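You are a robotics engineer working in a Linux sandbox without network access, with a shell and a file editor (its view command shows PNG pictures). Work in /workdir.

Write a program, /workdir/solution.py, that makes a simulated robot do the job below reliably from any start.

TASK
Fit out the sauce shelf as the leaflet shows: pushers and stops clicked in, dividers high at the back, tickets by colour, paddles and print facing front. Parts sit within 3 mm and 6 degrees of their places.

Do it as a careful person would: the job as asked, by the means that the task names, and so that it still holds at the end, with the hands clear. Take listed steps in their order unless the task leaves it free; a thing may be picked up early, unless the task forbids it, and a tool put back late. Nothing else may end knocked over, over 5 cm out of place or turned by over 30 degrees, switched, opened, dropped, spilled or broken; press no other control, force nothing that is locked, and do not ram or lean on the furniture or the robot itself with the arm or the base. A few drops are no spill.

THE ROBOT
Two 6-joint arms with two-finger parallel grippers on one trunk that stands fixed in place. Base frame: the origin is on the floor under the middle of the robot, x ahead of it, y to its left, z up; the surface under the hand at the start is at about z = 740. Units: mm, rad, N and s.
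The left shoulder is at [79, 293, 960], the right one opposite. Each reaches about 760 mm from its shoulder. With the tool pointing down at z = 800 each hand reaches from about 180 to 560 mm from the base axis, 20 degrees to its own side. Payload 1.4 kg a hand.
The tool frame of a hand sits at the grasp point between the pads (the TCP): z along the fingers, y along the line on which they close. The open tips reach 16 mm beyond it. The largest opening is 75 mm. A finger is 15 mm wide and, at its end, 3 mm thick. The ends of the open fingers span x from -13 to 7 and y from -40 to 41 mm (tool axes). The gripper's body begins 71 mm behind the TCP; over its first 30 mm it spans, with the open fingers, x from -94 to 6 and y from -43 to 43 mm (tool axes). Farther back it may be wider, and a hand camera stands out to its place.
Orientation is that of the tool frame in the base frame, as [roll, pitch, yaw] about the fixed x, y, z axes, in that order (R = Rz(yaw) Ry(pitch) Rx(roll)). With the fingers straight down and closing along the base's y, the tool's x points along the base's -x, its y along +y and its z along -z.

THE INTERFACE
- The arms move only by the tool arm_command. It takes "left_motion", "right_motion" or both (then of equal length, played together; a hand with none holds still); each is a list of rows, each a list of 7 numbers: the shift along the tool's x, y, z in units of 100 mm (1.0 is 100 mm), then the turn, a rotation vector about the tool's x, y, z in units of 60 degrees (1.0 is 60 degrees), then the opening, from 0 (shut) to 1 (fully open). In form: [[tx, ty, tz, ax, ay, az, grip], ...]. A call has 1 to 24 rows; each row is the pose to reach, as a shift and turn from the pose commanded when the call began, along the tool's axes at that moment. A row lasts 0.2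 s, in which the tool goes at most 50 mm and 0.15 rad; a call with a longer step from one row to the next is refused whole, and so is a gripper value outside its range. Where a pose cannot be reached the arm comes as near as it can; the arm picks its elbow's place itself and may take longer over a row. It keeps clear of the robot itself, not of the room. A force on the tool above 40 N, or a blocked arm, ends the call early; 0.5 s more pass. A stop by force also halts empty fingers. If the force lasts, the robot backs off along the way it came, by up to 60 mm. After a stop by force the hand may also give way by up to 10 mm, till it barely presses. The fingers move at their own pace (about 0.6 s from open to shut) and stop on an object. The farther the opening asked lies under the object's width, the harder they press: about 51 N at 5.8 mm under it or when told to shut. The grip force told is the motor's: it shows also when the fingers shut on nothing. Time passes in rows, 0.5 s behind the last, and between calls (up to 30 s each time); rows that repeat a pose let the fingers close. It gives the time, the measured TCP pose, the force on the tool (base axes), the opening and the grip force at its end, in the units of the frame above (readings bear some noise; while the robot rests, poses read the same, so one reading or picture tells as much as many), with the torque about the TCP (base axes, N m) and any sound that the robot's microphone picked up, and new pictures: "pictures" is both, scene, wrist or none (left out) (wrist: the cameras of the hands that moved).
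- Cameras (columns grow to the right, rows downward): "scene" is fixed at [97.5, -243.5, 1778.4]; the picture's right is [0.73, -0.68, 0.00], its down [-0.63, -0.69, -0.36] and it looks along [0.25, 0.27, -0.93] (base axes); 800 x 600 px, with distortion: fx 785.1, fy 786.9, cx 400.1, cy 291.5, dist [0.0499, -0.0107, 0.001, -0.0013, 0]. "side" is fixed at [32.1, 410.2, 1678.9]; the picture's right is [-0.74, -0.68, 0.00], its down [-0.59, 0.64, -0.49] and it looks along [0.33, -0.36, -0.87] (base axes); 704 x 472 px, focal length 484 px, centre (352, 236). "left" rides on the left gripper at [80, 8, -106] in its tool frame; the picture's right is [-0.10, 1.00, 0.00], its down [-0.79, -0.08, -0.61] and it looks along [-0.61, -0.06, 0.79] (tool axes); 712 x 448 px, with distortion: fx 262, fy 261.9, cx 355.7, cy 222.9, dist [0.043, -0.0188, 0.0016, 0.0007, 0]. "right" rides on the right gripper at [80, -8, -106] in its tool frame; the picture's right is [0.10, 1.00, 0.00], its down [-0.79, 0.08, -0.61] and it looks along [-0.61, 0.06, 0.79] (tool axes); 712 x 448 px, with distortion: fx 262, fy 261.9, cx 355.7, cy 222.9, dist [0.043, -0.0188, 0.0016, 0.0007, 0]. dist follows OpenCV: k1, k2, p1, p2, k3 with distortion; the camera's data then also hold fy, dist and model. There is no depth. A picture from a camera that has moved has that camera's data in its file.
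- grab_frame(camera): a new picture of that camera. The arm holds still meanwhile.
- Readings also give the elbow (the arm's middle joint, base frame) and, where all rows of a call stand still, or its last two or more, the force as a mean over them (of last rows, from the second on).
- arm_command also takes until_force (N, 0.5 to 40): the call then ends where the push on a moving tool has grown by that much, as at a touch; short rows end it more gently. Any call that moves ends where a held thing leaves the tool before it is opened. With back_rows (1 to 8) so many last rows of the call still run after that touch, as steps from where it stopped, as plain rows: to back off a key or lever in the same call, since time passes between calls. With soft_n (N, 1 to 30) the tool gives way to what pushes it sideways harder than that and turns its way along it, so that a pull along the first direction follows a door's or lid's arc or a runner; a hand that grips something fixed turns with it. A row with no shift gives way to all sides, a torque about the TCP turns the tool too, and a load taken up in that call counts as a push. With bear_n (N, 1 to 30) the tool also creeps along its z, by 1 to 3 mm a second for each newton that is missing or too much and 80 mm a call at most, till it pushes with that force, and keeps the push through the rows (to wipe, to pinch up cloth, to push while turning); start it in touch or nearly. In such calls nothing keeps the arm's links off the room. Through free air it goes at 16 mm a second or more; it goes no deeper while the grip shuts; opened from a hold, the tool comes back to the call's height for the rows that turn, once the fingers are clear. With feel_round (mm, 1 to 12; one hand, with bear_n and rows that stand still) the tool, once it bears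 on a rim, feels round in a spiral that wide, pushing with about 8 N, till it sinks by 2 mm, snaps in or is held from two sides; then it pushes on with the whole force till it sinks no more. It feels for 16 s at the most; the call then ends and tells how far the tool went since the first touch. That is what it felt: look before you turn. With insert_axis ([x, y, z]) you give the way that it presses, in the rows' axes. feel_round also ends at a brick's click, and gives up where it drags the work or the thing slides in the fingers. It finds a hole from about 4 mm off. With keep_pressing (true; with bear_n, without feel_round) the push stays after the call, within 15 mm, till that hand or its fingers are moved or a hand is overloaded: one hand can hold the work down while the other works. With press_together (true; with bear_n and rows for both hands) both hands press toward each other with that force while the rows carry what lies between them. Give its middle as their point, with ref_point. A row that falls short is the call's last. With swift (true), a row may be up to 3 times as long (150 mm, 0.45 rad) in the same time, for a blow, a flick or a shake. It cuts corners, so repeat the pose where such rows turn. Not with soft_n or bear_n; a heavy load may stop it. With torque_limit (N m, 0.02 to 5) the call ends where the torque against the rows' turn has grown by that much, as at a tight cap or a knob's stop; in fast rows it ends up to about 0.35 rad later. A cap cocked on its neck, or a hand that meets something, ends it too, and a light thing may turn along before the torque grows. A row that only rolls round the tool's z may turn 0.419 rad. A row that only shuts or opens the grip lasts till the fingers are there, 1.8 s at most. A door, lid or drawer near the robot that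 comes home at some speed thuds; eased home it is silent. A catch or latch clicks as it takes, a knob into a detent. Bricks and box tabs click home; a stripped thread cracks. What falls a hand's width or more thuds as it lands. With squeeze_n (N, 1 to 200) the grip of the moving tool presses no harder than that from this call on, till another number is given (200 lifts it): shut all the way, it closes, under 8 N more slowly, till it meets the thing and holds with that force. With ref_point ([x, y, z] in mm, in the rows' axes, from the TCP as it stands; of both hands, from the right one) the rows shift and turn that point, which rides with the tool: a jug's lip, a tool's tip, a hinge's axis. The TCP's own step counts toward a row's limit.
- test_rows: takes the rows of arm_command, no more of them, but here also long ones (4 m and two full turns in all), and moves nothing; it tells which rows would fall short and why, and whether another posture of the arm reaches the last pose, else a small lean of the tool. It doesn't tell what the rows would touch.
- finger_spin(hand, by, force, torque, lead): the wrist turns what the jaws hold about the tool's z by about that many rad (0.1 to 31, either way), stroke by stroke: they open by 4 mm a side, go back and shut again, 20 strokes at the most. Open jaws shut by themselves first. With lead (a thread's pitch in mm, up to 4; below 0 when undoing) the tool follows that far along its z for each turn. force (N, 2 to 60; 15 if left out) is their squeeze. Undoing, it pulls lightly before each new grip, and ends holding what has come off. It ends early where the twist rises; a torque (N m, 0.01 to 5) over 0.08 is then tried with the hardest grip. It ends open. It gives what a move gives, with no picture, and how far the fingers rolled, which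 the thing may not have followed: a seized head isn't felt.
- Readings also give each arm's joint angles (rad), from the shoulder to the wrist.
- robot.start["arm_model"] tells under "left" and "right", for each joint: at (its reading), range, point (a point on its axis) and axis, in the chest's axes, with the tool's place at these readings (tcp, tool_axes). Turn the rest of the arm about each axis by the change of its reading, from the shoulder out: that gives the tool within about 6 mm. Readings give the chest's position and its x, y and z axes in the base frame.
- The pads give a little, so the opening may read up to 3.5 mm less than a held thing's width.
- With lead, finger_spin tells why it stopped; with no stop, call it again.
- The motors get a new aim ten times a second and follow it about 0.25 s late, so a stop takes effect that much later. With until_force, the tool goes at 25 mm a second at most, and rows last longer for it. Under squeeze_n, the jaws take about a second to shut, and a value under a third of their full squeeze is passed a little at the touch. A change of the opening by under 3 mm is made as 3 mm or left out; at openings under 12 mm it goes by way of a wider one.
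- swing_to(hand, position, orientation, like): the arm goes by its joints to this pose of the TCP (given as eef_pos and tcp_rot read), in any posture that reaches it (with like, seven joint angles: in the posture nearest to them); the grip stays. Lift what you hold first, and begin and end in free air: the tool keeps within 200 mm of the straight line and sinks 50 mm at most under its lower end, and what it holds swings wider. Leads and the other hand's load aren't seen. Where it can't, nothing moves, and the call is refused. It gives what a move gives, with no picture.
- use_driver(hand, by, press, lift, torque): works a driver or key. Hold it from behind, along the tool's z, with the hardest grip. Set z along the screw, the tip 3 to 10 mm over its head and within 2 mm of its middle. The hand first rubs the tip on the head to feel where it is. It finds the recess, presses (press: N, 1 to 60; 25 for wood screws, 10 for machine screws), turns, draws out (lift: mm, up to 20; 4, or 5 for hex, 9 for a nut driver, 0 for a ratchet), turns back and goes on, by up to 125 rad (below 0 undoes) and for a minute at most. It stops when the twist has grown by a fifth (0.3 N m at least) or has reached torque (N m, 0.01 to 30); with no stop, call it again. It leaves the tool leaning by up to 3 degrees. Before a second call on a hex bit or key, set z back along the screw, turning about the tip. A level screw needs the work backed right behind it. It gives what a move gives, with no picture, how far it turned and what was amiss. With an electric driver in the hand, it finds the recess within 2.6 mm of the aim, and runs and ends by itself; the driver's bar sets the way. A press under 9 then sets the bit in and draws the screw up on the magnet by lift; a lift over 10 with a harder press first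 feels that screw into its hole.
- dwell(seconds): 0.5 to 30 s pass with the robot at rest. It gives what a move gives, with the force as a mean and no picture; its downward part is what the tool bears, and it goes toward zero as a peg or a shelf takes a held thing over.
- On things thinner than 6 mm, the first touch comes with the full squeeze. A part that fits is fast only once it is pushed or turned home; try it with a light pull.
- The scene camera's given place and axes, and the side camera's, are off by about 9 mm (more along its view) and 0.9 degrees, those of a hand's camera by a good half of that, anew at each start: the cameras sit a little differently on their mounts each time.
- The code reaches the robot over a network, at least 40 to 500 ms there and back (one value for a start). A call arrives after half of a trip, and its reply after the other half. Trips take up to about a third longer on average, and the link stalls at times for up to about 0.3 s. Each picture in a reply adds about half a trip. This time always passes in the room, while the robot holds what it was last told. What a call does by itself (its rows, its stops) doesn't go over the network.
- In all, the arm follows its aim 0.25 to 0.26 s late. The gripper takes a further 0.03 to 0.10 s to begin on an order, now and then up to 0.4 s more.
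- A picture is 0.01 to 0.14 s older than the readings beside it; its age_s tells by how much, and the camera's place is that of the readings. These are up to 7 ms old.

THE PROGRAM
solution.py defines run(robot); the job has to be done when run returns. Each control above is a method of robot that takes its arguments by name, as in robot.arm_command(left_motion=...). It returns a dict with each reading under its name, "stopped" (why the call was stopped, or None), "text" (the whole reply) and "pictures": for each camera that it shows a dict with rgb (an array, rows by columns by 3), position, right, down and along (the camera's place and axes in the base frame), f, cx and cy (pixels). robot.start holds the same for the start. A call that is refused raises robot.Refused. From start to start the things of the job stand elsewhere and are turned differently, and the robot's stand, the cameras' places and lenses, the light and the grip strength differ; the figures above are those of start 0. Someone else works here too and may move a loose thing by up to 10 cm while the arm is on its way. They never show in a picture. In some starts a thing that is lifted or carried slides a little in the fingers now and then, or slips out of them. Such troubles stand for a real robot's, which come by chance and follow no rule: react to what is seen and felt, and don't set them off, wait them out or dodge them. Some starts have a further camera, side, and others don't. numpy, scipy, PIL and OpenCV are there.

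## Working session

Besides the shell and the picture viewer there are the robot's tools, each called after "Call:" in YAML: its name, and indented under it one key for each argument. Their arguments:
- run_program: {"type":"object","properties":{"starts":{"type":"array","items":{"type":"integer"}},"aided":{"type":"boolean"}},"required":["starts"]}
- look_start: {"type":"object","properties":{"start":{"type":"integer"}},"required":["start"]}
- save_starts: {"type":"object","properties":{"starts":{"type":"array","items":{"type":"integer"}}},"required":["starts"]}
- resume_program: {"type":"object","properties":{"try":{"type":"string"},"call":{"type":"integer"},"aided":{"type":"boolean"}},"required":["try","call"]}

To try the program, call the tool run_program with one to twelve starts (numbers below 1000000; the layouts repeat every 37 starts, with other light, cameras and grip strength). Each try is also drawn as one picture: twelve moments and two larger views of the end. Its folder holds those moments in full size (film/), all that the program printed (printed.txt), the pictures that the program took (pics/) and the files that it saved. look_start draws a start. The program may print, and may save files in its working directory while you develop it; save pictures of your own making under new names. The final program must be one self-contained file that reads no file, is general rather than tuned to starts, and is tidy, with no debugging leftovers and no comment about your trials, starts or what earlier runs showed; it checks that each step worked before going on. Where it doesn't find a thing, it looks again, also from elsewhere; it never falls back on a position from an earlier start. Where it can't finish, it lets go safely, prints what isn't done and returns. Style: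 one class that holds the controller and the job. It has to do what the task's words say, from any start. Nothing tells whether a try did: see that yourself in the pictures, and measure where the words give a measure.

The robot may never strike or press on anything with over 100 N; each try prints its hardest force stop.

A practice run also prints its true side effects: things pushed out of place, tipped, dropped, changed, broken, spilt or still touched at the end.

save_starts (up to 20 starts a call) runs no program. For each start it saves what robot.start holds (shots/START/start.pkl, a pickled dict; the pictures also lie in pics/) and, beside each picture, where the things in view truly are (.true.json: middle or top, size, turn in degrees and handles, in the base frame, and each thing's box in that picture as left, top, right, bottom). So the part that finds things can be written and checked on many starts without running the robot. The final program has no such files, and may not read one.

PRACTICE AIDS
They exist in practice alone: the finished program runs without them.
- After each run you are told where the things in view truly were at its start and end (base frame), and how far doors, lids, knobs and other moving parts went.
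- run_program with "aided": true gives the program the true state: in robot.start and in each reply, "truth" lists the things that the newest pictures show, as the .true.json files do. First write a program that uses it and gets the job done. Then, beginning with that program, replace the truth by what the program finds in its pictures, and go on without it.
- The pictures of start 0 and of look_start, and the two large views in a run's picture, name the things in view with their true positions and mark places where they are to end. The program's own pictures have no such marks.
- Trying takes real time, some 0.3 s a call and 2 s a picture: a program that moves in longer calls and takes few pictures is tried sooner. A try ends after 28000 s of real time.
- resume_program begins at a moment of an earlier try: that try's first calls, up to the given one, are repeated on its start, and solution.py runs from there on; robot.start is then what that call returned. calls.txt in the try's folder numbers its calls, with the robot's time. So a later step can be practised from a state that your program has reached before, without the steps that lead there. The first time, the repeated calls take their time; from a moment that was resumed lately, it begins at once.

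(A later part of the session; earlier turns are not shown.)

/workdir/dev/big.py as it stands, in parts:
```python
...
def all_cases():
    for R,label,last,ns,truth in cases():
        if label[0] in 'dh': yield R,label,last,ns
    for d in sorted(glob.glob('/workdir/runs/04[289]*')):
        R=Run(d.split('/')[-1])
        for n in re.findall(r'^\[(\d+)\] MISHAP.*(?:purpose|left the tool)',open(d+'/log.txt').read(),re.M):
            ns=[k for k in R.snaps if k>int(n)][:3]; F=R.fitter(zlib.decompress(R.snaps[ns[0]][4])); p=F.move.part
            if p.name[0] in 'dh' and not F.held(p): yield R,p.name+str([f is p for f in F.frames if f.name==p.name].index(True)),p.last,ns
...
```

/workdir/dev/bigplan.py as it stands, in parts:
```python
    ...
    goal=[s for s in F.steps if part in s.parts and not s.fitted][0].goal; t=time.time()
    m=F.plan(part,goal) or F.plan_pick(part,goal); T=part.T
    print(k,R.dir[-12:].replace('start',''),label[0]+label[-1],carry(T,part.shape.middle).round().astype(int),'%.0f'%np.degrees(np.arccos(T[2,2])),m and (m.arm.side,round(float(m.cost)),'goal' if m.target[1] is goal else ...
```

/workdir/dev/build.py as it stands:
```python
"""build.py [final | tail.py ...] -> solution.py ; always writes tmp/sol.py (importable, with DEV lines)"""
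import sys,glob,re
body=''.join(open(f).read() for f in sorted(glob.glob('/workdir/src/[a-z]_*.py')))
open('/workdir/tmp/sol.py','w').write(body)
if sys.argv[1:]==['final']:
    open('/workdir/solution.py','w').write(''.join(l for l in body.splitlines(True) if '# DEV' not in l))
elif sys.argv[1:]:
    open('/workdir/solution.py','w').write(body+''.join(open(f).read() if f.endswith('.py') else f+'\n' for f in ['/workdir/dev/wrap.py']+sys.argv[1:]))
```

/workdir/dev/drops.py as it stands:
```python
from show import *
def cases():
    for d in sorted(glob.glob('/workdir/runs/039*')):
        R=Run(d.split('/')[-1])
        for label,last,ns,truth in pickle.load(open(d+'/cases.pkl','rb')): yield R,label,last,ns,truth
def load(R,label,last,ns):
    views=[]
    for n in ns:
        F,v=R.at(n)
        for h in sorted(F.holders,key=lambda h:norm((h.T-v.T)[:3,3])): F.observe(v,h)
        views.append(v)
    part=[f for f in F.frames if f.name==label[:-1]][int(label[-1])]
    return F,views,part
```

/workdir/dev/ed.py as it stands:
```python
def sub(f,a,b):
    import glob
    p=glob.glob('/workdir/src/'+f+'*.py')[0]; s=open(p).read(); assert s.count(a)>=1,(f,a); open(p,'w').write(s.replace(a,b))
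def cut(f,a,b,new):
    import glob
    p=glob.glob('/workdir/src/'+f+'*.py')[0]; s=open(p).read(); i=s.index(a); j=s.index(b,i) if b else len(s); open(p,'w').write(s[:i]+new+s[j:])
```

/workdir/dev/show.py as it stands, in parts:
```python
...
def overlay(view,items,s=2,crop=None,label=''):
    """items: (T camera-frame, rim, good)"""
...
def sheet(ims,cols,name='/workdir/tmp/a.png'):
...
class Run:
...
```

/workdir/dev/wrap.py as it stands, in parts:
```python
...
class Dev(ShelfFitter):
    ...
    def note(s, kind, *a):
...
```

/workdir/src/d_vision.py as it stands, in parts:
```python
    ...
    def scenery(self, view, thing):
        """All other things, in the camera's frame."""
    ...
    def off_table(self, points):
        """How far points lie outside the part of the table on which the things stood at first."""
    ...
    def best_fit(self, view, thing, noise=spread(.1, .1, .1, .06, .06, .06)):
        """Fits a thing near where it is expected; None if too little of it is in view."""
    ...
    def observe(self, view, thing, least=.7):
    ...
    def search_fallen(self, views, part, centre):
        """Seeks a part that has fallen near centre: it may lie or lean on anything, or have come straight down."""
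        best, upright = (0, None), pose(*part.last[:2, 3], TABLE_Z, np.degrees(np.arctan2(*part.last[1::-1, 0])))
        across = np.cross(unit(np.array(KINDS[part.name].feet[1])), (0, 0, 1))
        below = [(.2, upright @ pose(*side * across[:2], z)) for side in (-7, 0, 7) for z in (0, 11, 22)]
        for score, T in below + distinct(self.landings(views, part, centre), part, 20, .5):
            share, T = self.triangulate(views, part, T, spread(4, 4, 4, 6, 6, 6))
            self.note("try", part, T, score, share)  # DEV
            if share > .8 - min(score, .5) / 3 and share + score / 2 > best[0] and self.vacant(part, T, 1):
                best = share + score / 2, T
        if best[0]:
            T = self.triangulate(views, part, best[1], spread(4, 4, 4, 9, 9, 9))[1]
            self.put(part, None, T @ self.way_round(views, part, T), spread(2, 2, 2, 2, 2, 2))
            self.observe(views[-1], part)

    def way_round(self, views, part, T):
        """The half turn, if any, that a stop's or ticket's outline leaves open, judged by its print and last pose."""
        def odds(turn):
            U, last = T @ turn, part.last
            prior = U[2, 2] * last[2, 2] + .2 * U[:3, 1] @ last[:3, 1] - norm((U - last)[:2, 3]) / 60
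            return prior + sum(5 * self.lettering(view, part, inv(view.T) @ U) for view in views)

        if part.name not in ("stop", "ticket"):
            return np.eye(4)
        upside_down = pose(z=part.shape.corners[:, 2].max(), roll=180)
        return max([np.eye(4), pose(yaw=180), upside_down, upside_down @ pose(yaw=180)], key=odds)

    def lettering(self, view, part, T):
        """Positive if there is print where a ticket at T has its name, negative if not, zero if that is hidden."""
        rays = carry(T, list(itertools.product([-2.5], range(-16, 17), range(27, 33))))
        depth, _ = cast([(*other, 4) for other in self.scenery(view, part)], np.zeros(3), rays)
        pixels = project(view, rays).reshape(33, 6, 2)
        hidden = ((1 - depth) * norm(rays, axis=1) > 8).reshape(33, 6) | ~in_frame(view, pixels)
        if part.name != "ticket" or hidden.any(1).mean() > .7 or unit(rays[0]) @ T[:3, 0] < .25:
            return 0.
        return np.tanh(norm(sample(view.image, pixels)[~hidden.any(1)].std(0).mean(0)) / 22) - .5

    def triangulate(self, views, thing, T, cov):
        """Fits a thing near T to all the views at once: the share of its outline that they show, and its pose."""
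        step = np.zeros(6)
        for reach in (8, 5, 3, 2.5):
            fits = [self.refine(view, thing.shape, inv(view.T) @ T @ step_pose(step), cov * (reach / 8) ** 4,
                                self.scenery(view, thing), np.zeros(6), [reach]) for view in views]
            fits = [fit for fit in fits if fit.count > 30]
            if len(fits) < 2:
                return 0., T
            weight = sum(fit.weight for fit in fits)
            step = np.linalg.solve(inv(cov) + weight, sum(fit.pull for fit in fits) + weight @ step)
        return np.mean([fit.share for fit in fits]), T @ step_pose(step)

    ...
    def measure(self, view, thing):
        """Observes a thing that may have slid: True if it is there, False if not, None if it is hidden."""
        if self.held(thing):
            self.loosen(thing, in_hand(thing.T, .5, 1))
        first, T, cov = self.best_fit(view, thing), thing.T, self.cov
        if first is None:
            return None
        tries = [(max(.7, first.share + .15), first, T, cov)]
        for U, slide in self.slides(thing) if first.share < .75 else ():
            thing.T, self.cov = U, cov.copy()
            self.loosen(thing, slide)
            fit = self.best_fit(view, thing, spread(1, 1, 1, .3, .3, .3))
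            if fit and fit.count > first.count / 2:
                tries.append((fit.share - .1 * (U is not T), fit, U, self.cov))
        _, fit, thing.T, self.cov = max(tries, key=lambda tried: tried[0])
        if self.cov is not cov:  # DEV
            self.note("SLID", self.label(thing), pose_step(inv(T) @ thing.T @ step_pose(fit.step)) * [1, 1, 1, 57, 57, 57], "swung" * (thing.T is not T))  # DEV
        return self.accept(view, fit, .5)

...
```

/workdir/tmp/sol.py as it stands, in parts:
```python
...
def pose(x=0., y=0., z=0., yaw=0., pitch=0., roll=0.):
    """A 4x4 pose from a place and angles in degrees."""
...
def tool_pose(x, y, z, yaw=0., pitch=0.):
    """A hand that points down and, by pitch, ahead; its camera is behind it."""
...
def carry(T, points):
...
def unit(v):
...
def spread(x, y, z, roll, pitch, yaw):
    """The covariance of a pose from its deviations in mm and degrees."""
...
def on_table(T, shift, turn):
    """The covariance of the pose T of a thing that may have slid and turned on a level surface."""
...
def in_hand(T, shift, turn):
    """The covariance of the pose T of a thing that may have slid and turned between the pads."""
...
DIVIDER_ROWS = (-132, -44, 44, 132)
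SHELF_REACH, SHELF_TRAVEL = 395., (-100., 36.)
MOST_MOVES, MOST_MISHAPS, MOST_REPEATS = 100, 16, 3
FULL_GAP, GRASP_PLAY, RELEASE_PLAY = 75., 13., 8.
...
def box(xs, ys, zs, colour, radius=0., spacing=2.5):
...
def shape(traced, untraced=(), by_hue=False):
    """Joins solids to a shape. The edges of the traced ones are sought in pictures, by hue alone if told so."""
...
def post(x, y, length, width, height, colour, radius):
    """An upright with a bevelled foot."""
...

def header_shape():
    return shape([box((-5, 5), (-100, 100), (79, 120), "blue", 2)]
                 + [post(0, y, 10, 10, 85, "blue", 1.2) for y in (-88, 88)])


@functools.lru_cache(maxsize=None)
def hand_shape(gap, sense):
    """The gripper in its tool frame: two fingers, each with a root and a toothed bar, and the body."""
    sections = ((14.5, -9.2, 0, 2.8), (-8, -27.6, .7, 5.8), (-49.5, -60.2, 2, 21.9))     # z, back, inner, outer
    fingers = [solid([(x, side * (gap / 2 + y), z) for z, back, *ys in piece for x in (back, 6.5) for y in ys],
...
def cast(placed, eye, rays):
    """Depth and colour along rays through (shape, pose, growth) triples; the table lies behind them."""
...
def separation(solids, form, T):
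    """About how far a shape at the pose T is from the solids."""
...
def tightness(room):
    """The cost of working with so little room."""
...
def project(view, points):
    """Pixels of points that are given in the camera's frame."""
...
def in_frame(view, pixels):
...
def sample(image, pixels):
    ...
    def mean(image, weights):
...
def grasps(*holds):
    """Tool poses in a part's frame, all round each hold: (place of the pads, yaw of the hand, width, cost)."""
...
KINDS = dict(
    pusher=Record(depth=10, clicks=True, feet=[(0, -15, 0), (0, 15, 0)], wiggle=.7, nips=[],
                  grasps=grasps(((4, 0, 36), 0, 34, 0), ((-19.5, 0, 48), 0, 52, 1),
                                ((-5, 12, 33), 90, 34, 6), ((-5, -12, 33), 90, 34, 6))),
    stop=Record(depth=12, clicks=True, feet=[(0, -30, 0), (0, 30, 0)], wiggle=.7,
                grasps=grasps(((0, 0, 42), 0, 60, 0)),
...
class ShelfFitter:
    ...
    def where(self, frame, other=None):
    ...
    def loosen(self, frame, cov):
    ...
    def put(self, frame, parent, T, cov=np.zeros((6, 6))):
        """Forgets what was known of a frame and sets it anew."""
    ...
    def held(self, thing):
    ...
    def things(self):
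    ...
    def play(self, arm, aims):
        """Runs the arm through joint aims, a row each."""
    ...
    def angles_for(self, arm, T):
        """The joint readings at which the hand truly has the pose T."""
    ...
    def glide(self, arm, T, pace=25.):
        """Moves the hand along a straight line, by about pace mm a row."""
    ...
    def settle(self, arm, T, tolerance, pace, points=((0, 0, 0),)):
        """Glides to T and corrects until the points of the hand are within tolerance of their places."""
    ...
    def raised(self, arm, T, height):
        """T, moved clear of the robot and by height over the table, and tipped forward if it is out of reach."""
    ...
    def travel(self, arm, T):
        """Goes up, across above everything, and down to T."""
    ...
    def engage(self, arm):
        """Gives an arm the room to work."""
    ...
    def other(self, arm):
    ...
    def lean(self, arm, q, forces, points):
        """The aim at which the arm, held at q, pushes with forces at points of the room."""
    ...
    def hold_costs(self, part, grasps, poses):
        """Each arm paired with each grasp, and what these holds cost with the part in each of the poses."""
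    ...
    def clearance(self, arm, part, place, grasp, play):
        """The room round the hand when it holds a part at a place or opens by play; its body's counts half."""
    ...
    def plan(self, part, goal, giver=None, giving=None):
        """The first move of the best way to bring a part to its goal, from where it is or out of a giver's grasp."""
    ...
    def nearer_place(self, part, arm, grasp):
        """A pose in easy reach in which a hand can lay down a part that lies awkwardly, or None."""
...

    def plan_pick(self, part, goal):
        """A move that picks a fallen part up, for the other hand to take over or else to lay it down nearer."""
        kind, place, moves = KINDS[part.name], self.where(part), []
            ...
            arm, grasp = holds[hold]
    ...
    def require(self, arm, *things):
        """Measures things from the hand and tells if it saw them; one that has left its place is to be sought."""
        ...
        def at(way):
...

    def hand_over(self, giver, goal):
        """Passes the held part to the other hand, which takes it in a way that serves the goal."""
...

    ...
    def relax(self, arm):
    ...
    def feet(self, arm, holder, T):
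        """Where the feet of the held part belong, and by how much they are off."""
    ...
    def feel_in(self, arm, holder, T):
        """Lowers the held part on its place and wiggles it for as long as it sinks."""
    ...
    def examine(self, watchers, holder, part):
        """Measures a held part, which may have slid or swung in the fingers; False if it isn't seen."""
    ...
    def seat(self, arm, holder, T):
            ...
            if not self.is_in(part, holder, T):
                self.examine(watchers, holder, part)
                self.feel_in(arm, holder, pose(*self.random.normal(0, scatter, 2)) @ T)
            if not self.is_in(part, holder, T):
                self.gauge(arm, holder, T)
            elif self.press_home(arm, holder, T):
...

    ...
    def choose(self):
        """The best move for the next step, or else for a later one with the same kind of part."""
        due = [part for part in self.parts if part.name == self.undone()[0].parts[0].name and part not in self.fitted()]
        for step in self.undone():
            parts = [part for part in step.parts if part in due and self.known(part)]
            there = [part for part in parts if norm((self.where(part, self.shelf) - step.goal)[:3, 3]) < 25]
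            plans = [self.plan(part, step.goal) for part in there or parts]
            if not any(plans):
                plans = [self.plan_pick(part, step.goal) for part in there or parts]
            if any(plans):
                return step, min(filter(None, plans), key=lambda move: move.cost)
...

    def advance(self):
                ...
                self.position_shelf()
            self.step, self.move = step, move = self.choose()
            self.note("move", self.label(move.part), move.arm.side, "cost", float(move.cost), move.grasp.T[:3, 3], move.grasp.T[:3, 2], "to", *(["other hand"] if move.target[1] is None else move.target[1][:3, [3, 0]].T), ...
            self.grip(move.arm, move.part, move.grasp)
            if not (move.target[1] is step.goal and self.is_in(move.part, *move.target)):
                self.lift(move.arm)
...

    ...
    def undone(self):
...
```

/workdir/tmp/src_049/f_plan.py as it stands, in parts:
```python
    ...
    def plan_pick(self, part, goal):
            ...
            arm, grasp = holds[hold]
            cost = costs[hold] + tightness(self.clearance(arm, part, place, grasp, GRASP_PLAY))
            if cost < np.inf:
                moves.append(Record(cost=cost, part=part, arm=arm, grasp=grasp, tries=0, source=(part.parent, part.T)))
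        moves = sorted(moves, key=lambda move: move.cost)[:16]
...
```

```bash
cd /workdir; export OMP_NUM_THREADS=1; grep -m3 'fit pusher0' runs/050_start409/log.txt; sed -i 's/ fit (\\w+) \\w+ +sh/ +fit (\\w+) +\\w+ +sh/' dev/replay_slid.py; cd dev; python replay_slid.py 050 041 037
```

```text
[37]   fit pusher0 OK  sh 0.98 n 81 blur 2.4 chi 1 [-0.89  0.33  0.86  0.08  0.3   3.62]
[46]   fit pusher0 OK  sh 0.88 n 127 blur 5.7 chi 1 [ 1.43  2.61 -0.09  0.   -0.01  3.61]
[73]   fit pusher0 OK  sh 0.79 n 180 blur 0.9 chi 10 [ 0.55  1.   -0.19 -0.05 -0.02 -0.54]
037_200 210 pusher2 True 0.41 0.46 0.46 1.00 0.58 0.68 0.68 0.50 [ -2   2 -11   2   3  -1] 
037_200 215 pusher2 True 0.44 0.96 0.59 0.96 0.56 0.68 0.63 0.59 [ -2   2 -11   2   3  -1] 
037_200 244 pusher2 True 0.65 0.66 0.65 0.74 0.75 0.74 0.82 0.78
037_200 408 divider0 True 0.62 0.65 0.62 0.63 0.26 0.65 0.64 0.29
037_200 450 divider1 True 0.72 0.73 0.73 0.73 0.26 0.73 0.74 0.38
037_200 530 divider3 True 0.69 0.69 0.69 0.69 0.29 0.67 0.68 0.28
037_202 523 header0 False 0.49 0.57 0.60 0.55 0.55 0.60 0.44 0.35
037_202 530 header0 True 0.67 0.66 0.98 0.98 0.33 0.98 0.98 0.29 [  0   3 -23   1   0   0] 
037_202 532 header0 True 0.46 0.58 0.78 0.60 0.66 0.82 0.55 0.59 [  0   1 -25   1   0   0] 
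037_202 552 header0 True 0.70 0.69 0.99 0.99 0.41 1.00 0.98 0.33 [  1   7 -28   3   0   0] 
037_202 554 header0 True 0.51 0.57 0.56 0.79 0.60 0.74 0.60 0.52 [  0  -5 -18  -4   0   0] 
037_202 570 header0 False 0.45 0.59 0.56 0.40 0.40 0.77 0.55 0.52
037_202 586 header0 True 0.44 0.50 0.51 0.44 0.52 0.85 0.60 0.53 [ -1   0 -25   1   0   0] swung
037_202 602 header0 True 0.41 0.50 0.53 0.49 0.52 0.81 0.55 0.39 [ -1   0 -25   0   0   0] swung
037_202 618 header0 False 0.44 0.47 0.51 0.47 0.53 0.79 0.50 0.39
037_202 634 header0 True 0.46 0.50 0.49 0.51 0.31 0.84 0.51 0.47 [ -1   0 -24   0   0   0] swung
037_202 660 header0 True 0.63 0.96 0.96 0.96 0.18 0.97 0.96 0.18 [  0   0 -25   1   0   0] 
037_202 662 header0 False 0.42 0.47 0.66 0.46 0.43 0.50 0.36 0.38
037_202 679 header0 True 0.61 0.63 0.96 0.96 0.28 0.67 0.96 0.24 [  1   6 -28   3   0   0] 
037_202 681 header0 True 0.43 0.51 0.79 0.52 0.34 0.70 0.57 0.41 [  1  -5 -22  -1  -1   0] 
037_202 695 header0 True 0.60 0.60 0.96 0.96 0.27 0.39 0.97 0.19 [  0   4 -25   2   0   0] 
037_202 697 header0 True 0.49 0.51 0.73 0.51 0.49 0.73 0.43 0.42 [  0  -5 -20   0   0   0] 
037_202 746 header0 True 0.65 0.65 0.96 0.96 0.29 0.40 0.96 0.96 [  3  16 -30   9   0   0] 
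037_202 748 header0 True 0.56 0.83 0.85 0.78 0.49 0.74 0.55 0.39 [  1  -5 -17  -1  -1   0] 
037_202 777 header0 True 0.64 0.65 0.97 0.96 0.41 0.97 0.97 0.34 [  0   6 -22   0   0   0] 
037_202 779 header0 True 0.66 0.85 0.82 0.96 0.57 0.60 0.55 0.46 [  1   1 -25   0   0   0] 
037_202 795 header0 True 0.73 0.72 0.71 0.78 0.59 0.61 0.83 0.65
037_202 811 header0 True 0.66 0.75 0.76 0.76 0.49 0.63 0.89 0.39
037_202 827 header0 True 0.68 0.79 0.85 0.83 0.49 0.57 0.87 0.33 [  0  -3 -16   0   0   0] 
037_202 843 header0 True 0.70 0.77 0.80 0.82 0.42 0.56 0.89 0.45
037_202 886 header0 True 0.68 0.97 0.97 0.97 0.97 0.97 0.97 0.43 [  1   5 -19   1   0   0] 
037_204 404 divider0 True 0.73 0.85 0.77 0.86 0.62 0.78 0.91 0.76
037_208 379 divider3 True 0.72 0.88 0.90 0.88 0.88 0.86 0.87 0.78 [ 2 -1 -2 -1 -1  0] 
037_209 127 pusher2 True 0.73 1.00 1.00 1.00 0.69 0.84 1.00 0.75 [-6 -1  0 -1  5  0] 
037_209 363 divider1 True 0.46 0.93 0.93 0.93 0.32 0.93 0.87 0.42 [  1   0 -18   0   0   0] 
037_209 575 header0 True 0.67 0.67 0.77 0.67 0.26 0.50 0.47 0.35
037_211 320 divider0 True 0.73 0.89 0.73 0.79 0.61 0.76 0.86 0.48 [ -9   0 -11   0   8   0] 
037_211 324 divider0 True 0.88
041_313 292 divider0 True 0.72 0.72 0.73 0.72 0.26 0.71 0.70 0.40
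050_400 468 divider0 True 0.42 0.75 0.62 0.75 0.45 0.44 0.44 0.45 [ 1 -6  0  0  3  3] 
050_400 475 divider0 True 0.46 0.98 0.48 0.84 0.49 0.93 0.71 0.36 [-2  7  1 -1  2 -5] 
050_400 510 divider0 True 0.66 0.65 0.67 0.66 0.27 0.67 0.60 0.22
050_402 363 divider3 True 0.70 0.69 0.70 0.69 0.42 0.25 0.39 0.34
050_405 99 pusher1 True 0.39 0.91 0.91 0.91 0.52 0.91 0.91 0.55 [  3   0 -21   0   0   0] 
050_405 498 divider2 True 0.71 0.72 0.72 0.72 0.30 0.68 0.41 0.19
050_405 500 divider2 True 0.73 0.75 0.75 0.75 0.53 0.66 0.67 0.67
050_405 509 divider2 True 0.68 0.63 0.63 0.62 0.35 0.71 0.70 0.32
050_409 87 pusher0 True 0.38 0.48 0.51 0.51 0.96 0.95 0.30 0.45 [ 15  -1 -20   0 -36   0] swung
050_409 102 pusher0 True 0.25 0.63 0.57 0.61 0.82 0.79 0.54 0.17 [ 18   0 -14   0 -40   0] swung
050_409 116 pusher0 True 0.29 0.51 0.38 0.37 0.81 0.75 0.50 0.47 [ 24   0 -26  -1 -41   0] swung
050_409 130 pusher0 False 0.40 0.57 0.49 0.54 0.76 0.75 0.34 0.37
050_409 144 pusher0 False 0.41 0.66 0.59 0.64 0.75 0.74 0.32 0.25
050_409 158 pusher0 True 0.55 0.90 0.65 0.89 0.72 0.89 0.48 0.37 [  3   0  -6   0 -21   0] 
050_409 194 pusher0 True 0.73 0.90 0.90 0.90 0.28 0.32 0.90 0.39 [-1  0  1  0  3  0] 
```

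```bash
cd /workdir; export OMP_NUM_THREADS=1; python - <<'E'
import sys; sys.path.insert(0,'dev')
from ed import *
sub('d','fit.share - .1 * (U is not T)','fit.share - .05 * (U is not T)')
cut('d','    def way_round(self','    def triangulate(self','''    def way_round(self, views, part, T):
        """The half turn, if any, that a part's outline leaves open, judged by its print and its last pose."""
        def odds(turn):
            U, last = T @ turn, part.last
            prior = U[2, 2] * last[2, 2] + .2 * U[:3, 1] @ last[:3, 1] - norm((U - last)[:2, 3]) / 60
            return prior + sum(5 * self.lettering(view, part, inv(view.T) @ U) for view in views if part.name in PRINT)

        upside_down = pose(z=part.shape.corners[:, 2].max(), roll=180)
        turns = [np.eye(4), pose(yaw=180), upside_down, upside_down @ pose(yaw=180)]
        return max(turns[:dict(stop=4, ticket=4, header=2).get(part.name, 1)], key=odds)

    def lettering(self, view, part, T):
        """Positive if there is print where a part at T should have it, negative if not, zero if that is hidden."""
        rays = carry(T, list(itertools.product(*PRINT[part.name])))
        depth, _ = cast([(*other, 4) for other in self.scenery(view, part)], np.zeros(3), rays)
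        pixels = project(view, rays).reshape(33, 6, 2)
        hidden = ((1 - depth) * norm(rays, axis=1) > 8).reshape(33, 6) | ~in_frame(view, pixels)
        if hidden.any(1).mean() > .7 or unit(rays.mean(0)) @ T[:3, 0] < .25:
            return 0.
        return np.tanh(norm(sample(view.image, pixels)[~hidden.any(1)].std(0).mean(0)) / 22) - .5

''')
sub('b','''SHELF_REACH, SHELF_TRAVEL''','''PRINT = dict(ticket=([-2.5], range(-16, 17), range(27, 33)), header=([-5], range(-64, 65, 4), range(95, 106, 2)))
SHELF_REACH, SHELF_TRAVEL''')
sub('g','''                self.examine(watchers, holder, part)
                self.feel_in(''','''                self.examine(watchers, holder, part)
                if part.name == "pusher" and norm((arm.grasp.T @ part.T)[:3, 3]) > 22:
                    raise RuntimeError("the pusher hangs too loosely to be pressed in")
                self.feel_in(''')
E
python dev/build.py; sed -i "s/04\[289\]\*/0[45][0289]*/" dev/big.py; grep -n "0\[45" dev/big.py; ls -d runs/040* runs/05*; cat > tmp/t2.py <<'E'
import sys; sys.path.insert(0,'/workdir/dev')
from drops import *
import re
exec(open('/workdir/dev/big.py').read().split('ims=[]')[0].split('import re,time')[1])
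ims=[]
for k,(R,label,last,ns) in enumerate(all_cases()):
    if label[0]!='h' or k==6: continue
    F,views,part=load(R,label,last,ns); part.last=last; part.T=None
    F.search_fallen(views,part,carry(last,part.shape.middle)[:2]); T=part.T
    if T is None: print(k,'miss'); continue
    print(k,R.dir[-12:],[['%.2f'%F.lettering(v,part,inv(v.T)@T@U) for v in views] for U in (pose(),pose(yaw=180))])
    P=np.array(list(itertools.product(*PRINT['header'])))[::7]
    ims+=[overlay(v,[(inv(v.T)@T,Record(points=P),None)],.8,(200,160),str(k)) for v in views]
sheet(ims,6)
E

```

```text
7:    for d in sorted(glob.glob('/workdir/runs/0[45][0289]*')):
runs/040_start300
runs/040_start313
runs/040_start326
runs/040_start339
runs/050_start400
runs/050_start402
runs/050_start405
runs/050_start409
```

```bash
cd /workdir; export OMP_NUM_THREADS=1; sed -i "s#glob.glob('/workdir/runs/0\[45\]\[0289\]\*')#glob.glob('/workdir/runs/04[289]*')+glob.glob('/workdir/runs/050*')#" dev/big.py; cd dev; python ../tmp/t2.py
```

```text
1 039_start200 [['0.00', '0.50', '0.50'], ['0.00', '0.00', '0.00']]
3 039_start202 [['0.00', '0.50', '0.48'], ['0.00', '0.00', '0.00']]
9 039_start204 [['0.00', '0.00', '0.50'], ['-0.22', '0.00', '0.00']]
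12 039_start205 [['0.00', '0.00', '0.50'], ['-0.29', '0.00', '0.00']]
31 049_start339 [['0.49', '0.46', '0.36'], ['0.00', '0.00', '0.00']]
33 050_start400 [['0.50', '0.49', '0.42'], ['0.00', '0.00', '0.00']]
36 miss
```

View /workdir/tmp/a.png

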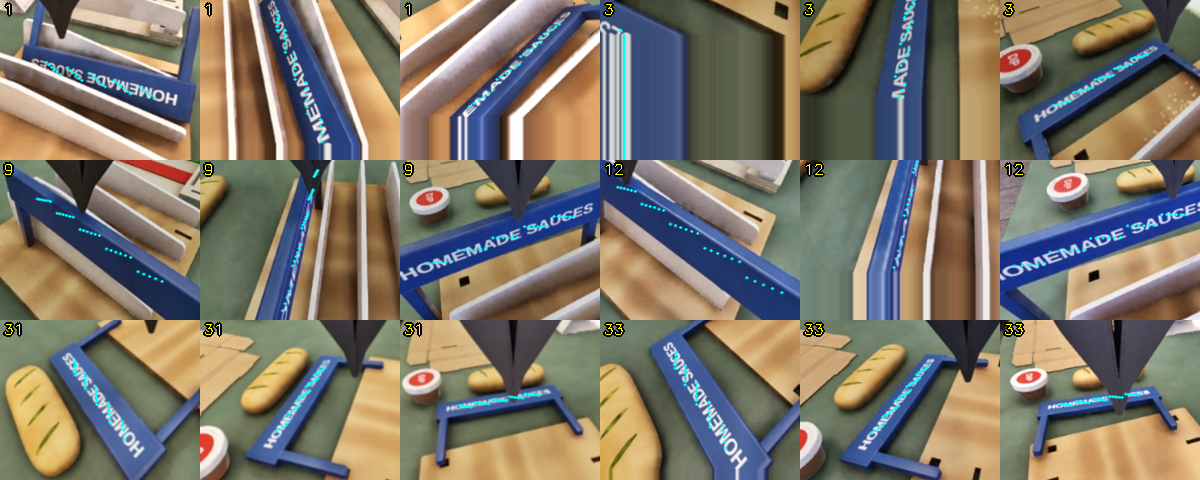

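```bash
cd /workdir; export OMP_NUM_THREADS=1; awk -F'[][]' '$2+0>=537 && $2+0<=730' runs/050_start405/log.txt | grep -E 'header|MISHAP' | sed 's/  */ /g' | cut -c1-130 | awk '!/try/ || ($NF>0.5)' | head -50; python dev/show.py 050_start405 full 550 554 558 728
```

```text
[537] MISHAP dropped on purpose
[548] fit header0 BAD sh 0.13 n 147 blur 8.9 chi 10 [-8.18 -5.41 -1.07 -0.38 -3.1 -0.57]
[548] fit header0 BAD sh 0.18 n 130 blur 15.5 chi 16 [-23.03 -3.91 -7.08 1.2 4.64 -1.11]
[553] fit header0 BAD sh 0.13 n 153 blur 11.5 chi 4 [-1.18 -3.37 3.62 -1.76 0.51 -2.52]
[553] fit header0 BAD sh 0.14 n 152 blur 18.6 chi 3 [-1.05 -3.58 4.29 -2. -0.51 -3.25]
[558] fit header0 BAD sh 0.22 n 271 blur 7.1 chi 29 [-4.81 -6.11 -0.53 -4.31 2.71 13.53]
[558] fit header0 BAD sh 0.16 n 298 blur 11.4 chi 21 [-18.95 16.11 -4.8 -2.1 7.71 2.95]
[558] try header0 [491.23 450.52 759.66] [-0.99 0.01 -0.13] 0.38 0.71
[558] try header0 [491.35 450.62 759.49] [ 0.99 -0. -0.14] 0.35 0.69
[558] fit header0 OK sh 0.72 n 252 blur 3.1 chi 28 [-2.81 3.42 1.02 4.95 8.27 -1.79]
[558] MISHAP there is no header that a hand can bring to its place
[568] fit header0 BAD sh 0.68 n 298 blur 5.3 chi 12 [-1.92 0.45 0.51 -4.59 -8.49 3.3 ]
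[568] fit header0 OK sh 0.71 n 311 blur 10.0 chi 10 [-2.29 0.43 0.43 -4.64 -8.29 3.17]
[571] fit header0 OK sh 0.72 n 352 blur 0.7 chi 24 [ 0.02 -1.76 -0.74 0.4 0.26 -0.03]
[571] fit header0 OK sh 0.78 n 351 blur 10.5 chi 5 [-0.56 -2.08 -3.41 -0.8 -0.63 0.41]
[574] fit header0 BAD sh 0.27 n 345 blur 0.5 chi 20 [-0.6 -0.78 -1.07 0.38 0.15 0.1 ]
[574] fit header0 BAD sh 0.58 n 331 blur 7.5 chi 8 [ 1.22 -4.13 7.62 -1.59 -0.25 0.06]
[574] try header0 [491.57 450.22 759.98] [-0.99 0.01 -0.13] 0.37 0.67
[574] try header0 [491.58 450.27 759.93] [ 0.99 -0.01 -0.13] 0.36 0.67
[629] MISHAP a header is nowhere to be seen
[635] MISHAP there is no header that a hand can bring to its place
[651] try header0 [491.55 450.26 759.73] [-0.99 0.01 -0.14] 0.32 0.69
[706] MISHAP a header is nowhere to be seen
[712] MISHAP there is no header that a hand can bring to its place
[728] try header0 [491.66 450.13 759.88] [ 0.99 -0.01 -0.14] 0.37 0.69
[728] try header0 [491.67 450.19 759.83] [-0.99 0.01 -0.14] 0.36 0.69
[728] fit header0 BAD sh 0.68 n 346 blur 3.6 chi 0 [-0.07 0.45 -0.2 0.18 0.01 -0.24]
[728] move header0 left cost 15.31 [-15.39 54.38 99.5 ] [ 0.98 -0.21 0. ] to other hand False
```

View /workdir/tmp/a.png

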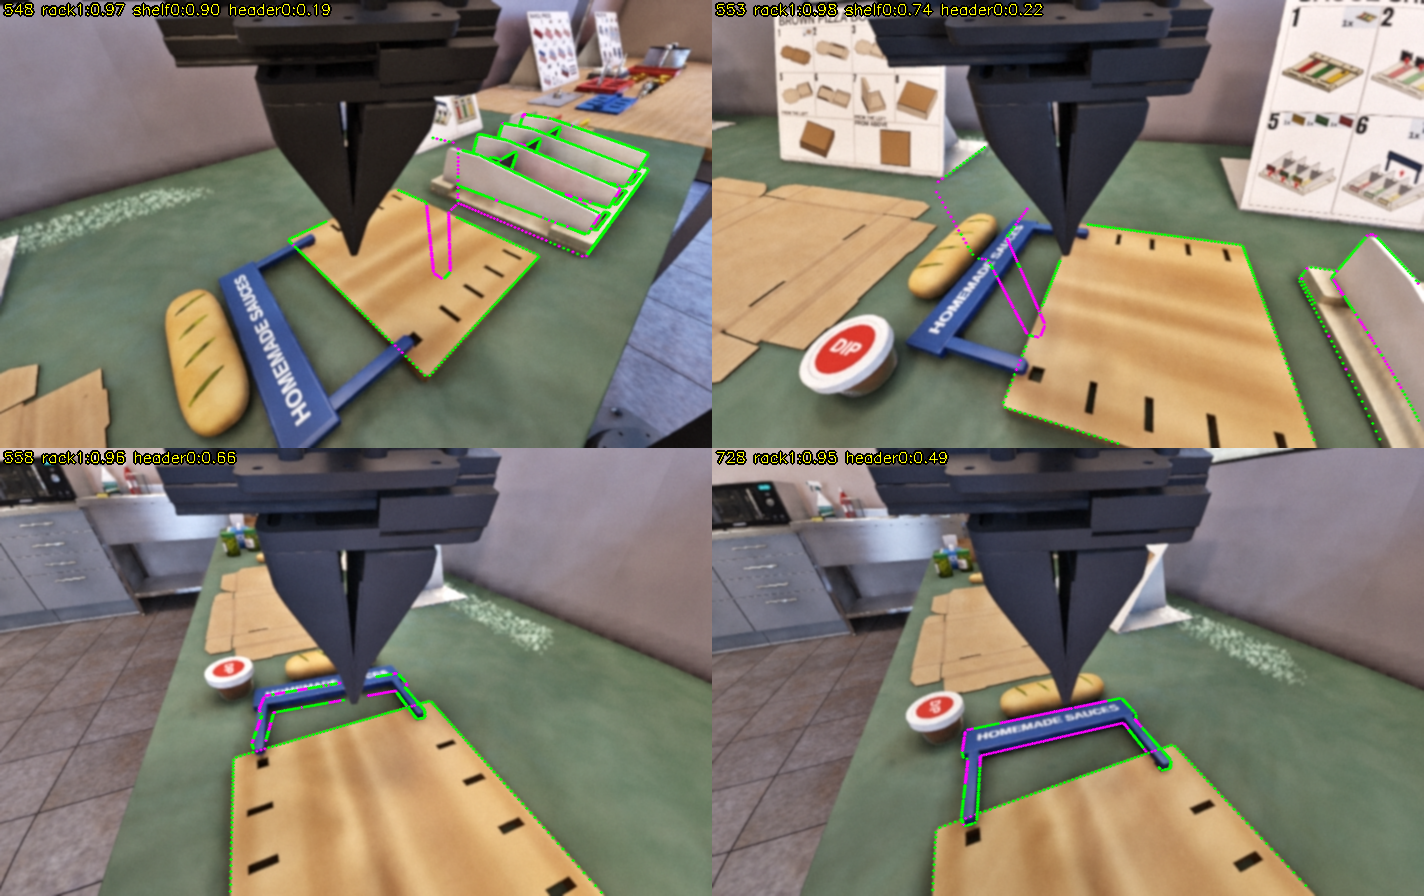

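```bash
cd /workdir; export OMP_NUM_THREADS=1; cat > tmp/t3.py <<'E'
import sys; sys.path.insert(0,'/workdir/dev')
from drops import *
import re
exec(open('/workdir/dev/big.py').read().split('ims=[]')[0].split('import re,time')[1])
if sys.argv[1]=='a':
  for k,(R,label,last,ns) in enumerate(all_cases()):
    if label[0]!='h' or k==6: continue
    F,views,part=load(R,label,last,ns); out=[]
    for h in (0,.7,1):
        part.last=last; part.T=None; part.shape.by_hue=h; F.notes.clear()
        F.search_fallen(views,part,carry(last,part.shape.middle)[:2]); b=max([x[2:] for x in F.notes if x[0]=='try'],key=lambda x:x[1]/2+x[2]); out.append('%.2f %s'%(b[2],carry(b[0],part.shape.middle).round(1)))
    print(k,*out)
else:
  rows=[]
  for d in sorted(glob.glob('/workdir/runs/037*')+glob.glob('/workdir/runs/041*')):
    if '202' in d: continue
    R=Run(d.split('/')[-1])
    for n in sorted(set(map(int,re.findall(r'^\[(\d+)\] +fit header0',open(d+'/log.txt').read(),re.M)))):
        if n not in R.snaps: continue
        F,v=R.at(n); p=F.header
        for h in F.holders: F.observe(v,h)
        if F.held(p): F.loosen(p,in_hand(p.T,.5,1))
        r=[]
        for h in (0,.7,1):
            p.shape.by_hue=h; f=F.best_fit(v,p); r.append(f)
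        if all(r): rows.append([F.held(p)*(1+(v.camera.parent is not p.parent)),*[f.share for f in r],*[norm((f.step-r[0].step)[:3]) for f in r[1:]]])
  rows=np.array(rows)
  for k in range(3): print(k,(rows[:,0]==k).sum(),rows[rows[:,0]==k].mean(0)[1:],rows[rows[:,0]==k].min(0)[1:4],rows[rows[:,0]==k].max(0)[4:])
E
cd dev; (python ../tmp/t3.py a > ../tmp/ba.txt 2>&1 & python ../tmp/t3.py b > ../tmp/bb.txt 2>&1; wait); cat ../tmp/ba.txt ../tmp/bb.txt
```

```text
1 0.91 [438.6 235.4 780.7] 0.94 [438.7 235.2 780.9] 0.96 [438.7 235.1 781.2]
3 0.74 [415.6 367.3 750.9] 0.92 [415.5 367.5 750.8] 0.89 [415.5 367.6 750.5]
9 0.91 [457.1 415.6 833.8] 0.90 [457.  415.6 833.8] 0.95 [457.  415.6 833.9]
12 0.94 [400.9 422.4 833.7] 0.95 [400.9 422.5 833.8] 0.96 [401.  422.5 833.9]
31 0.68 [391.2 480.8 748.3] 0.80 [391.2 481.3 748.4] 0.96 [391.3 481.1 748.9]
33 0.75 [445.1 509.  749.7] 0.89 [445.1 509.2 749.6] 0.93 [445.2 509.1 749.7]
36 0.64 [499.4 537.  745.5] 0.78 [498.3 536.2 748.6] 0.96 [498.4 536.1 748.9]
0 280 [0.9  0.92 0.94 0.15 0.77] [0.04 0.03 0.01] [2.5  3.06]
1 43 [0.87 0.9  0.91 0.26 0.86] [0.67 0.7  0.64] [3.3 3.8]
2 30 [0.95 0.96 0.97 0.17 0.93] [0.75 0.75 0.9 ] [1.26 2.49]
```

```bash
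cd /workdir; export OMP_NUM_THREADS=1; python - <<'E'
import sys; sys.path.insert(0,'dev')
from ed import *
cut('b','def header_shape():','@functools','''def header_shape():
    """Its hue tells it best from a shaded table; in the hand, its brightness gives the sharper edges."""
    solids = [box((-5, 5), (-100, 100), (79, 120), "blue", 2)] + [post(0, y, 10, 10, 85, "blue", 1.2) for y in (-88, 88)]
    form = shape(solids, by_hue=True)
    form.held = shape(solids)
    return form


''')
sub('b','''    solids = [box((-5, 5), (-100, 100), (79, 120), "blue", 2)] + [post(0, y, 10, 10, 85, "blue", 1.2) for y in (-88, 88)]
''','''    solids = [box((-5, 5), (-100, 100), (79, 120), "blue", 2)]
    solids += [post(0, y, 10, 10, 85, "blue", 1.2) for y in (-88, 88)]
''')
sub('d','''            self.put(part, None, T @ self.way_round(views, part, T), spread(2, 2, 2, 2, 2, 2))
''','''            turn = 90 / norm(part.shape.corners - part.shape.middle, axis=1).max()
            self.put(part, None, T @ self.way_round(views, part, T), spread(2, 2, 2, turn, turn, turn))
''')
cut('f','    def plan_pick(self','','''    def picks(self, part, place):
        """The best moves that take up a part that lies at a place; they have no target yet."""
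        kind, moves = KINDS[part.name], []
        holds, (costs,) = self.hold_costs(part, kind.nips + kind.grasps[::3], place[None])
        for hold in np.flatnonzero(np.isfinite(costs)):
            arm, grasp = holds[hold]
            wide, narrow = (self.clearance(arm, part, place, grasp, play) for play in (GRASP_PLAY, RELEASE_PLAY))
            cost = costs[hold] + tightness(max(wide, narrow / 3))
            if cost < np.inf:
                moves.append(Record(cost=cost, part=part, arm=arm, grasp=grasp, tries=0, source=(part.parent, part.T)))
        return sorted(moves, key=lambda move: move.cost)[:16]

    def plan_pick(self, part, goal):
        """A move that picks a fallen part up, for the other hand to take over or else to lay it down nearer."""
        moves = self.picks(part, self.where(part))
        for move in moves:
            sequel = self.plan(part, goal, move.arm, move.grasp)
            move.cost, move.target = move.cost + (sequel.cost if sequel else np.inf), (self.other(move.arm).hand, None)
        if any(move.cost < np.inf for move in moves):
            return min(moves, key=lambda move: move.cost)
        for move in moves:
            move.target = None, self.nearer_place(part, move.arm, move.grasp)
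            if move.target[1] is not None:
                return move
        return None

    def plan_drag(self, part, _):
        """A move in which the fingertips press on a part that lies hemmed in and drag it to where it can be picked."""
        place, moves = self.where(part), []
        middle, along = carry(place, part.shape.middle), place[:3, :3] @ KINDS[part.name].feet[1]
        hands = [pose(*middle + (0, 0, 10), roll=roll, pitch=-pitch) @ tool_pose(0, 0, 0, yaw) @ pose(z=-14.5)
                 for roll in (-25, 0, 25) for pitch in (0, 25) for yaw in (-90, 0, 90)]
        touches = [Record(T=inv(place) @ hand, width=0, cost=0, by_tips=False) for hand in hands]
        for length, turn in itertools.product((30, 60, 100), np.arange(8) * np.pi / 4 + np.arctan2(along[1], along[0])):
            way = length * np.array((np.cos(turn), np.sin(turn), 0))
            ends = np.array([place, pose(*way) @ place])
            if self.off_table(middle + way[None]) > 0 or any(
                    separation(part.shape.solids, thing.shape, inv(pose(*share * way[:2], 5) @ place) @ self.where(thing)) < 0
                    for share in (.3, .6, 1) for thing in self.things() if thing is not part):
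                continue
            picks = self.picks(part, ends[1])
            holds, costs = self.hold_costs(part, touches, ends)
            for hold in np.flatnonzero(np.isfinite(costs.sum(0))) if picks else ():
                arm, touch = holds[hold]
                cost = sum(tightness(self.clearance(arm, part, T, touch, 0)) for T in ends) + costs[:, hold].sum()
                moves.append(Record(cost=cost + picks[0].cost + length / 20, part=part, arm=arm, grasp=touch, way=way))
        return min((move for move in moves if move.cost < np.inf), key=lambda move: move.cost, default=None)
''')
E
python dev/build.py; cd dev; sed -i "s/m=F.plan(part,goal) or F.plan_pick(part,goal); T=part.T/m=F.plan(part,goal) or F.plan_pick(part,goal); T=part.T\n    if not m or m.cost>40:\n        g=F.plan_drag(part,goal); print('  drag',g and (g.arm.side,round(float(g.cost)),g.way.round(),(T@g.grasp.T)[:3,2].round(2)),end=' ')/" bigplan.py; (python bigplan.py 1 13 16 22 27 34 > ../tmp/ba.txt 2>&1 &  python bigplan.py 17 24 29 36 37 > ../tmp/bb.txt 2>&1; wait); cat ../tmp/ba.txt ../tmp/bb.txt
```

```text
  drag None 1 039_200 h0 [439 235 781] 143 None 0s
  drag ('left', 8, array([59., -9.,  0.]), array([ 0.38, -0.42, -0.82])) 13 039_205 d1 [467 233 753] 116 None 2s
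  drag ('left', 2, array([-25., -16.,   0.]), array([ 0.42,  0.  , -0.91])) 16 042_326 d0 [466 290 755] 90 None 4s
  drag ('left', 4, array([30.,  4.,  0.]), array([ 0.42,  0.  , -0.91])) 22 048_326 d0 [457 243 749] 107 ('left', 62, 'over') 6s
  drag ('left', 3, array([-24.,  17.,   0.]), array([ 0.42, -0.  , -0.91])) 27 049_313 d0 [459  79 748] 103 None 4s
  drag ('left', 3, array([-24.,  17.,   0.]), array([ 0.42, -0.  , -0.91])) 34 050_402 d0 [483 186 750] 104 None 4s
  drag ('left', 2, array([-24., -18.,   0.]), array([ 0.42, -0.  , -0.91])) 17 048_300 d0 [502 194 755] 90 None 6s
  drag ('left', 9, array([ 98., -18.,   0.]), array([ 0.42,  0.  , -0.91])) 24 048_326 d2 [450 379 755] 91 None 1s
  drag ('left', 5, array([ 36., -48.,   0.]), array([ 0.38,  0.42, -0.82])) 29 049_326 d3 [436 430 755] 91 ('left', 110, 'over') 10s
36 050_405 h0 [499 537 748] 98 ('left', 15, 'over') 15s
  drag ('left', 3, array([ -2., -30.,   0.]), array([ 0.38,  0.42, -0.82])) 37 050_409 d3 [476 459 755] 90 None 13s
```

```bash
cd /workdir; export OMP_NUM_THREADS=1; python - <<'E'
import sys; sys.path.insert(0,'dev')
from ed import *
sub('f','''            wide, narrow = (self.clearance(arm, part, place, grasp, play) for play in (GRASP_PLAY, RELEASE_PLAY))
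            cost = costs[hold] + tightness(max(wide, narrow / 3))
            if cost < np.inf:
''','''            cost = costs[hold] + tightness(self.clearance(arm, part, place, grasp, GRASP_PLAY))
            if cost < 35:
''')
cut('f','    def plan_drag(self','','''    def free_ways(self, part):
        """Level shifts by which a part can slide from where it lies, without meeting anything or leaving the table."""
        place, others = self.where(part), [thing for thing in self.things() if thing is not part]
        along = unit(place[:3, :3] @ KINDS[part.name].feet[1] * (1, 1, 0))
        ways = [carry(pose(yaw=yaw), length * along) for length in (35, 65, 100) for yaw in range(0, 360, 45)]
        return [way for way in ways if self.off_table(carry(place, [part.shape.middle]) + way) < 0 and all(
            separation(part.shape.solids, thing.shape, inv(pose(*share * way[:2], 5) @ place) @ self.where(thing)) > 0
            for share in (.3, .6, 1) for thing in others)]

    def plan_drag(self, part, _goal):
        """A move in which the fingertips press on a part that lies hemmed in and drag it to where it can be picked."""
        place, moves = self.where(part), []
        spot = inv(place) @ pose(*carry(place, part.shape.middle) + (0, 0, 10))
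        touches = [Record(T=spot @ pose(roll=roll, pitch=-pitch) @ tool_pose(0, 0, 14.5, yaw), width=0, cost=0,
                          by_tips=False) for roll in (-25, 0, 25) for pitch in (0, 25) for yaw in (-90, 0, 90)]
        for way in self.free_ways(part):
            ends = np.array([place, pose(*way) @ place])
            picks, (holds, costs) = self.picks(part, ends[1]), self.hold_costs(part, touches, ends)
            for (arm, touch), cost in zip(holds, costs.sum(0) + norm(way) / 20):
                if picks and cost < np.inf:
                    cost += picks[0].cost + sum(tightness(self.clearance(arm, part, T, touch, 0)) for T in ends)
                    moves.append(Record(cost=cost, part=part, arm=arm, grasp=touch, way=way, target=None))
        return min((move for move in moves if move.cost < np.inf), key=lambda move: move.cost, default=None)
''')
sub('g','''    def hand_over(self''','''    def drag(self, arm, part, touch, way):
        """Presses the shut fingertips on a part and drags it by way; it is then to be measured anew."""
        arm.gap, part.doubted = 0., True
        self.engage(arm)
        self.travel(arm, self.raised(arm, self.where(part) @ touch.T @ pose(z=-50), 0))
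        self.require(arm, part)
        hand, shares = self.where(part) @ touch.T, np.linspace(-.3, 1, 14).clip(0)
        self.settle(arm, hand, 2, 8)
        hands = [pose(*share * way[:2], -8) @ hand for share in shares]
        forces = np.outer(np.minimum(10 * shares, 3), unit(way)) - (0, 0, 5)
        self.play(arm, [self.lean(arm, self.angles_for(arm, T), force, T[:3, 3]) for T, force in zip(hands, forces)])
        moved = pose(*(self.where(arm.hand) - hand)[:2, 3]) @ self.where(part)
        self.note("dragged", way, (moved - self.where(part))[:3, 3], (self.where(arm.hand) - hand)[2, 3])  # DEV
        self.put(part, None, moved, on_table(moved, 5, 5) + spread(2, 2, 2, 2, 2, 2))
        self.relax(arm)
        self.glide(arm, self.raised(arm, self.where(arm.hand) @ pose(z=-50), 0), 10)
        self.require(arm, part)

    def hand_over(self''')
sub('h','''        for step in self.undone():
            parts = [part for part in step.parts if part in due''','''        for planner, step in itertools.product((self.plan, self.plan_pick, self.plan_drag), self.undone()):
            parts = [part for part in step.parts if part in due''')
sub('h','''            plans = [self.plan(part, step.goal) for part in there or parts]
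            if not any(plans):
                plans = [self.plan_pick(part, step.goal) for part in there or parts]
''','''            plans = [planner(part, step.goal) for part in there or parts]
''')
sub('h','''            self.step, self.move = step, move = self.choose()
''','''            self.step, self.move = step, move = self.choose()
            if move.target is None:
                return self.drag(move.arm, move.part, move.grasp, move.way)
''')
E
python dev/build.py; cd dev; python bigplan.py 34 37; cd ..; python dev/resume.py 050_start402 | tail -5; python dev/resume.py 050_start409 | tail -3; grep -E 'MISHAP' runs/050_start402/log.txt | head -4; cat dev/resume.py
```

```text
  drag ('left', 3, array([-29.,  20.,   0.]), array([ 0., -0., -1.])) 34 050_402 d0 [483 186 750] 104 None 2s
  drag ('left', 3, array([ -2., -35.,   0.]), array([ 0.38,  0.42, -0.82])) 37 050_409 d3 [476 459 755] 90 None 6s
[(46, 0), (113, 1), (145, 2), (169, 2), (216, 3), (239, 3), (288, 4), (330, 5), (370, 6), (376, 6), (393, 6), (409, 6), (425, 6), (441, 6), (457, 6), (473, 6)]
[(46, 0), (97, 0), (189, 0), (200, 0), (224, 0), (264, 0), (299, 1), (324, 1), (359, 2), (384, 2), (412, 3), (454, 4), (491, 5), (530, 6), (554, 6), (575, 6), (591, 6), (607, 6), (623, 6), (639, 6)]
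[163] MISHAP dropped on purpose
[233] MISHAP dropped on purpose
[370] MISHAP there is no divider that a hand can bring to its place
[387] MISHAP there is no divider that a hand can bring to its place
"""resume.py RUN CALL -> tmp/resume.py"""
import sys,pickle,glob,zlib,base64
d=pickle.load(open(sorted(glob.glob(f'/workdir/runs/{sys.argv[1]}*'))[0]+'/log.pkl','rb'))
if len(sys.argv)<3: print([(m[0],*m[1]) for m in d['marks']]); sys.exit()
m=[m for m in d['marks'] if m[0]==int(sys.argv[2])][-1]
open('/workdir/tmp/resume.py','w').write('RESUME = %r\n'%base64.b64encode(zlib.compress(pickle.dumps((d['start'],m[0],m[2])))))
```

```bash
cd /workdir; python dev/resume.py 050_start402 370; python dev/build.py tmp/resume.py dev/x4.py 'WHICH="PDH"; MOST_MISHAPS=8'
```

```text
(no output)
```

Call:
resume_program:
  try: "050_start402"
  call: 370

```text
start 402: the program ran to its end; ended at 871 s after 203 calls; force stops 0; side effects: none; picture: runs/051_start402/film.png
truly, at the start (base frame, mm): lane divider middle [500.0, 231.0, 775.0], turned -90.0 degrees; lane divider middle [500.0, 273.0, 775.0], turned -90.0 degrees; lane divider middle [500.0, 315.0, 775.0], turned -90.0 degrees; lane divider middle [500.0, 357.0, 775.0], turned -90.0 degrees; marinara ticket middle [565.0, -333.0, 758.0], turned -90.0 degrees; pesto ticket middle [625.0, -333.0, 758.0], turned -90.0 degrees; alfredo ticket middle [505.0, -333.0, 758.0], turned -90.0 degrees; header sign middle [500.0, 403.0, 800.0], turned 0.0 degrees; pusher middle [394.0, -218.0, 769.0], turned -97.0 degrees; front stop middle [505.0, -237.0, 766.0], turned -90.0 degrees; pusher middle [412.0, -298.0, 769.0], turned -82.0 degrees; front stop middle [565.0, -237.0, 766.0], turned -90.0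 degrees; pusher middle [337.0, -325.0, 769.0], turned -96.0 degrees; front stop middle [625.0, -237.0, 766.0], turned -90.0 degrees; sauce shelf middle [510.0, 10.0, 752.0], turned -90.0 degrees; punch carrier middle [545.0, -735.0, 751.0], turned -90.0 degrees
truly, at the end (base frame, mm): lane divider middle [501.0, 141.0, 785.0], turned -90.0 degrees; lane divider middle [503.0, -122.0, 785.0], turned -90.0 degrees; lane divider middle [502.0, -34.0, 785.0], turned -90.0 degrees; lane divider middle [501.0, 54.0, 785.0], turned -89.0 degrees; marinara ticket middle [565.0, -333.0, 758.0], turned -90.0 degrees; pesto ticket middle [625.0, -333.0, 758.0], turned -90.0 degrees; alfredo ticket middle [505.0, -333.0, 758.0], turned -90.0 degrees; header sign middle [603.0, 11.0, 810.0], turned -90.0 degrees; pusher middle [547.0, 98.0, 783.0], turned -90.0 degrees; front stop middle [505.0, -237.0, 766.0], turned -90.0 degrees; pusher middle [548.0, 10.0, 783.0], turned -90.0 degrees; front stop middle [565.0, -237.0, 766.0], turned -90.0 degrees; pusher middle [548.0, -78.0, 783.0], turned -90.0 degrees; front stop middle [625.0, -237.0, 766.0], turned -90.0 degrees; sealed dip cup middle [385.0, 548.0, 760.0], turned -90.0 degrees; frozen spinach stromboli middle [525.0, 548.0, 756.0], turned -93.0 degrees
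truly, parts that move: brown pizza box left front ear turns from 90 (shut) to 0 (open) degrees: 0 at the start, 0 to 0 on the way, 0 at the end
Mishap: dropped on purpose
calls 573 robot t 870.9 real 263 in calls 228
```

```bash
cd /workdir; python dev/resume.py 050_start409 554; python dev/build.py tmp/resume.py dev/x4.py 'WHICH="PDH"; MOST_MISHAPS=9'
```

```text
(no output)
```

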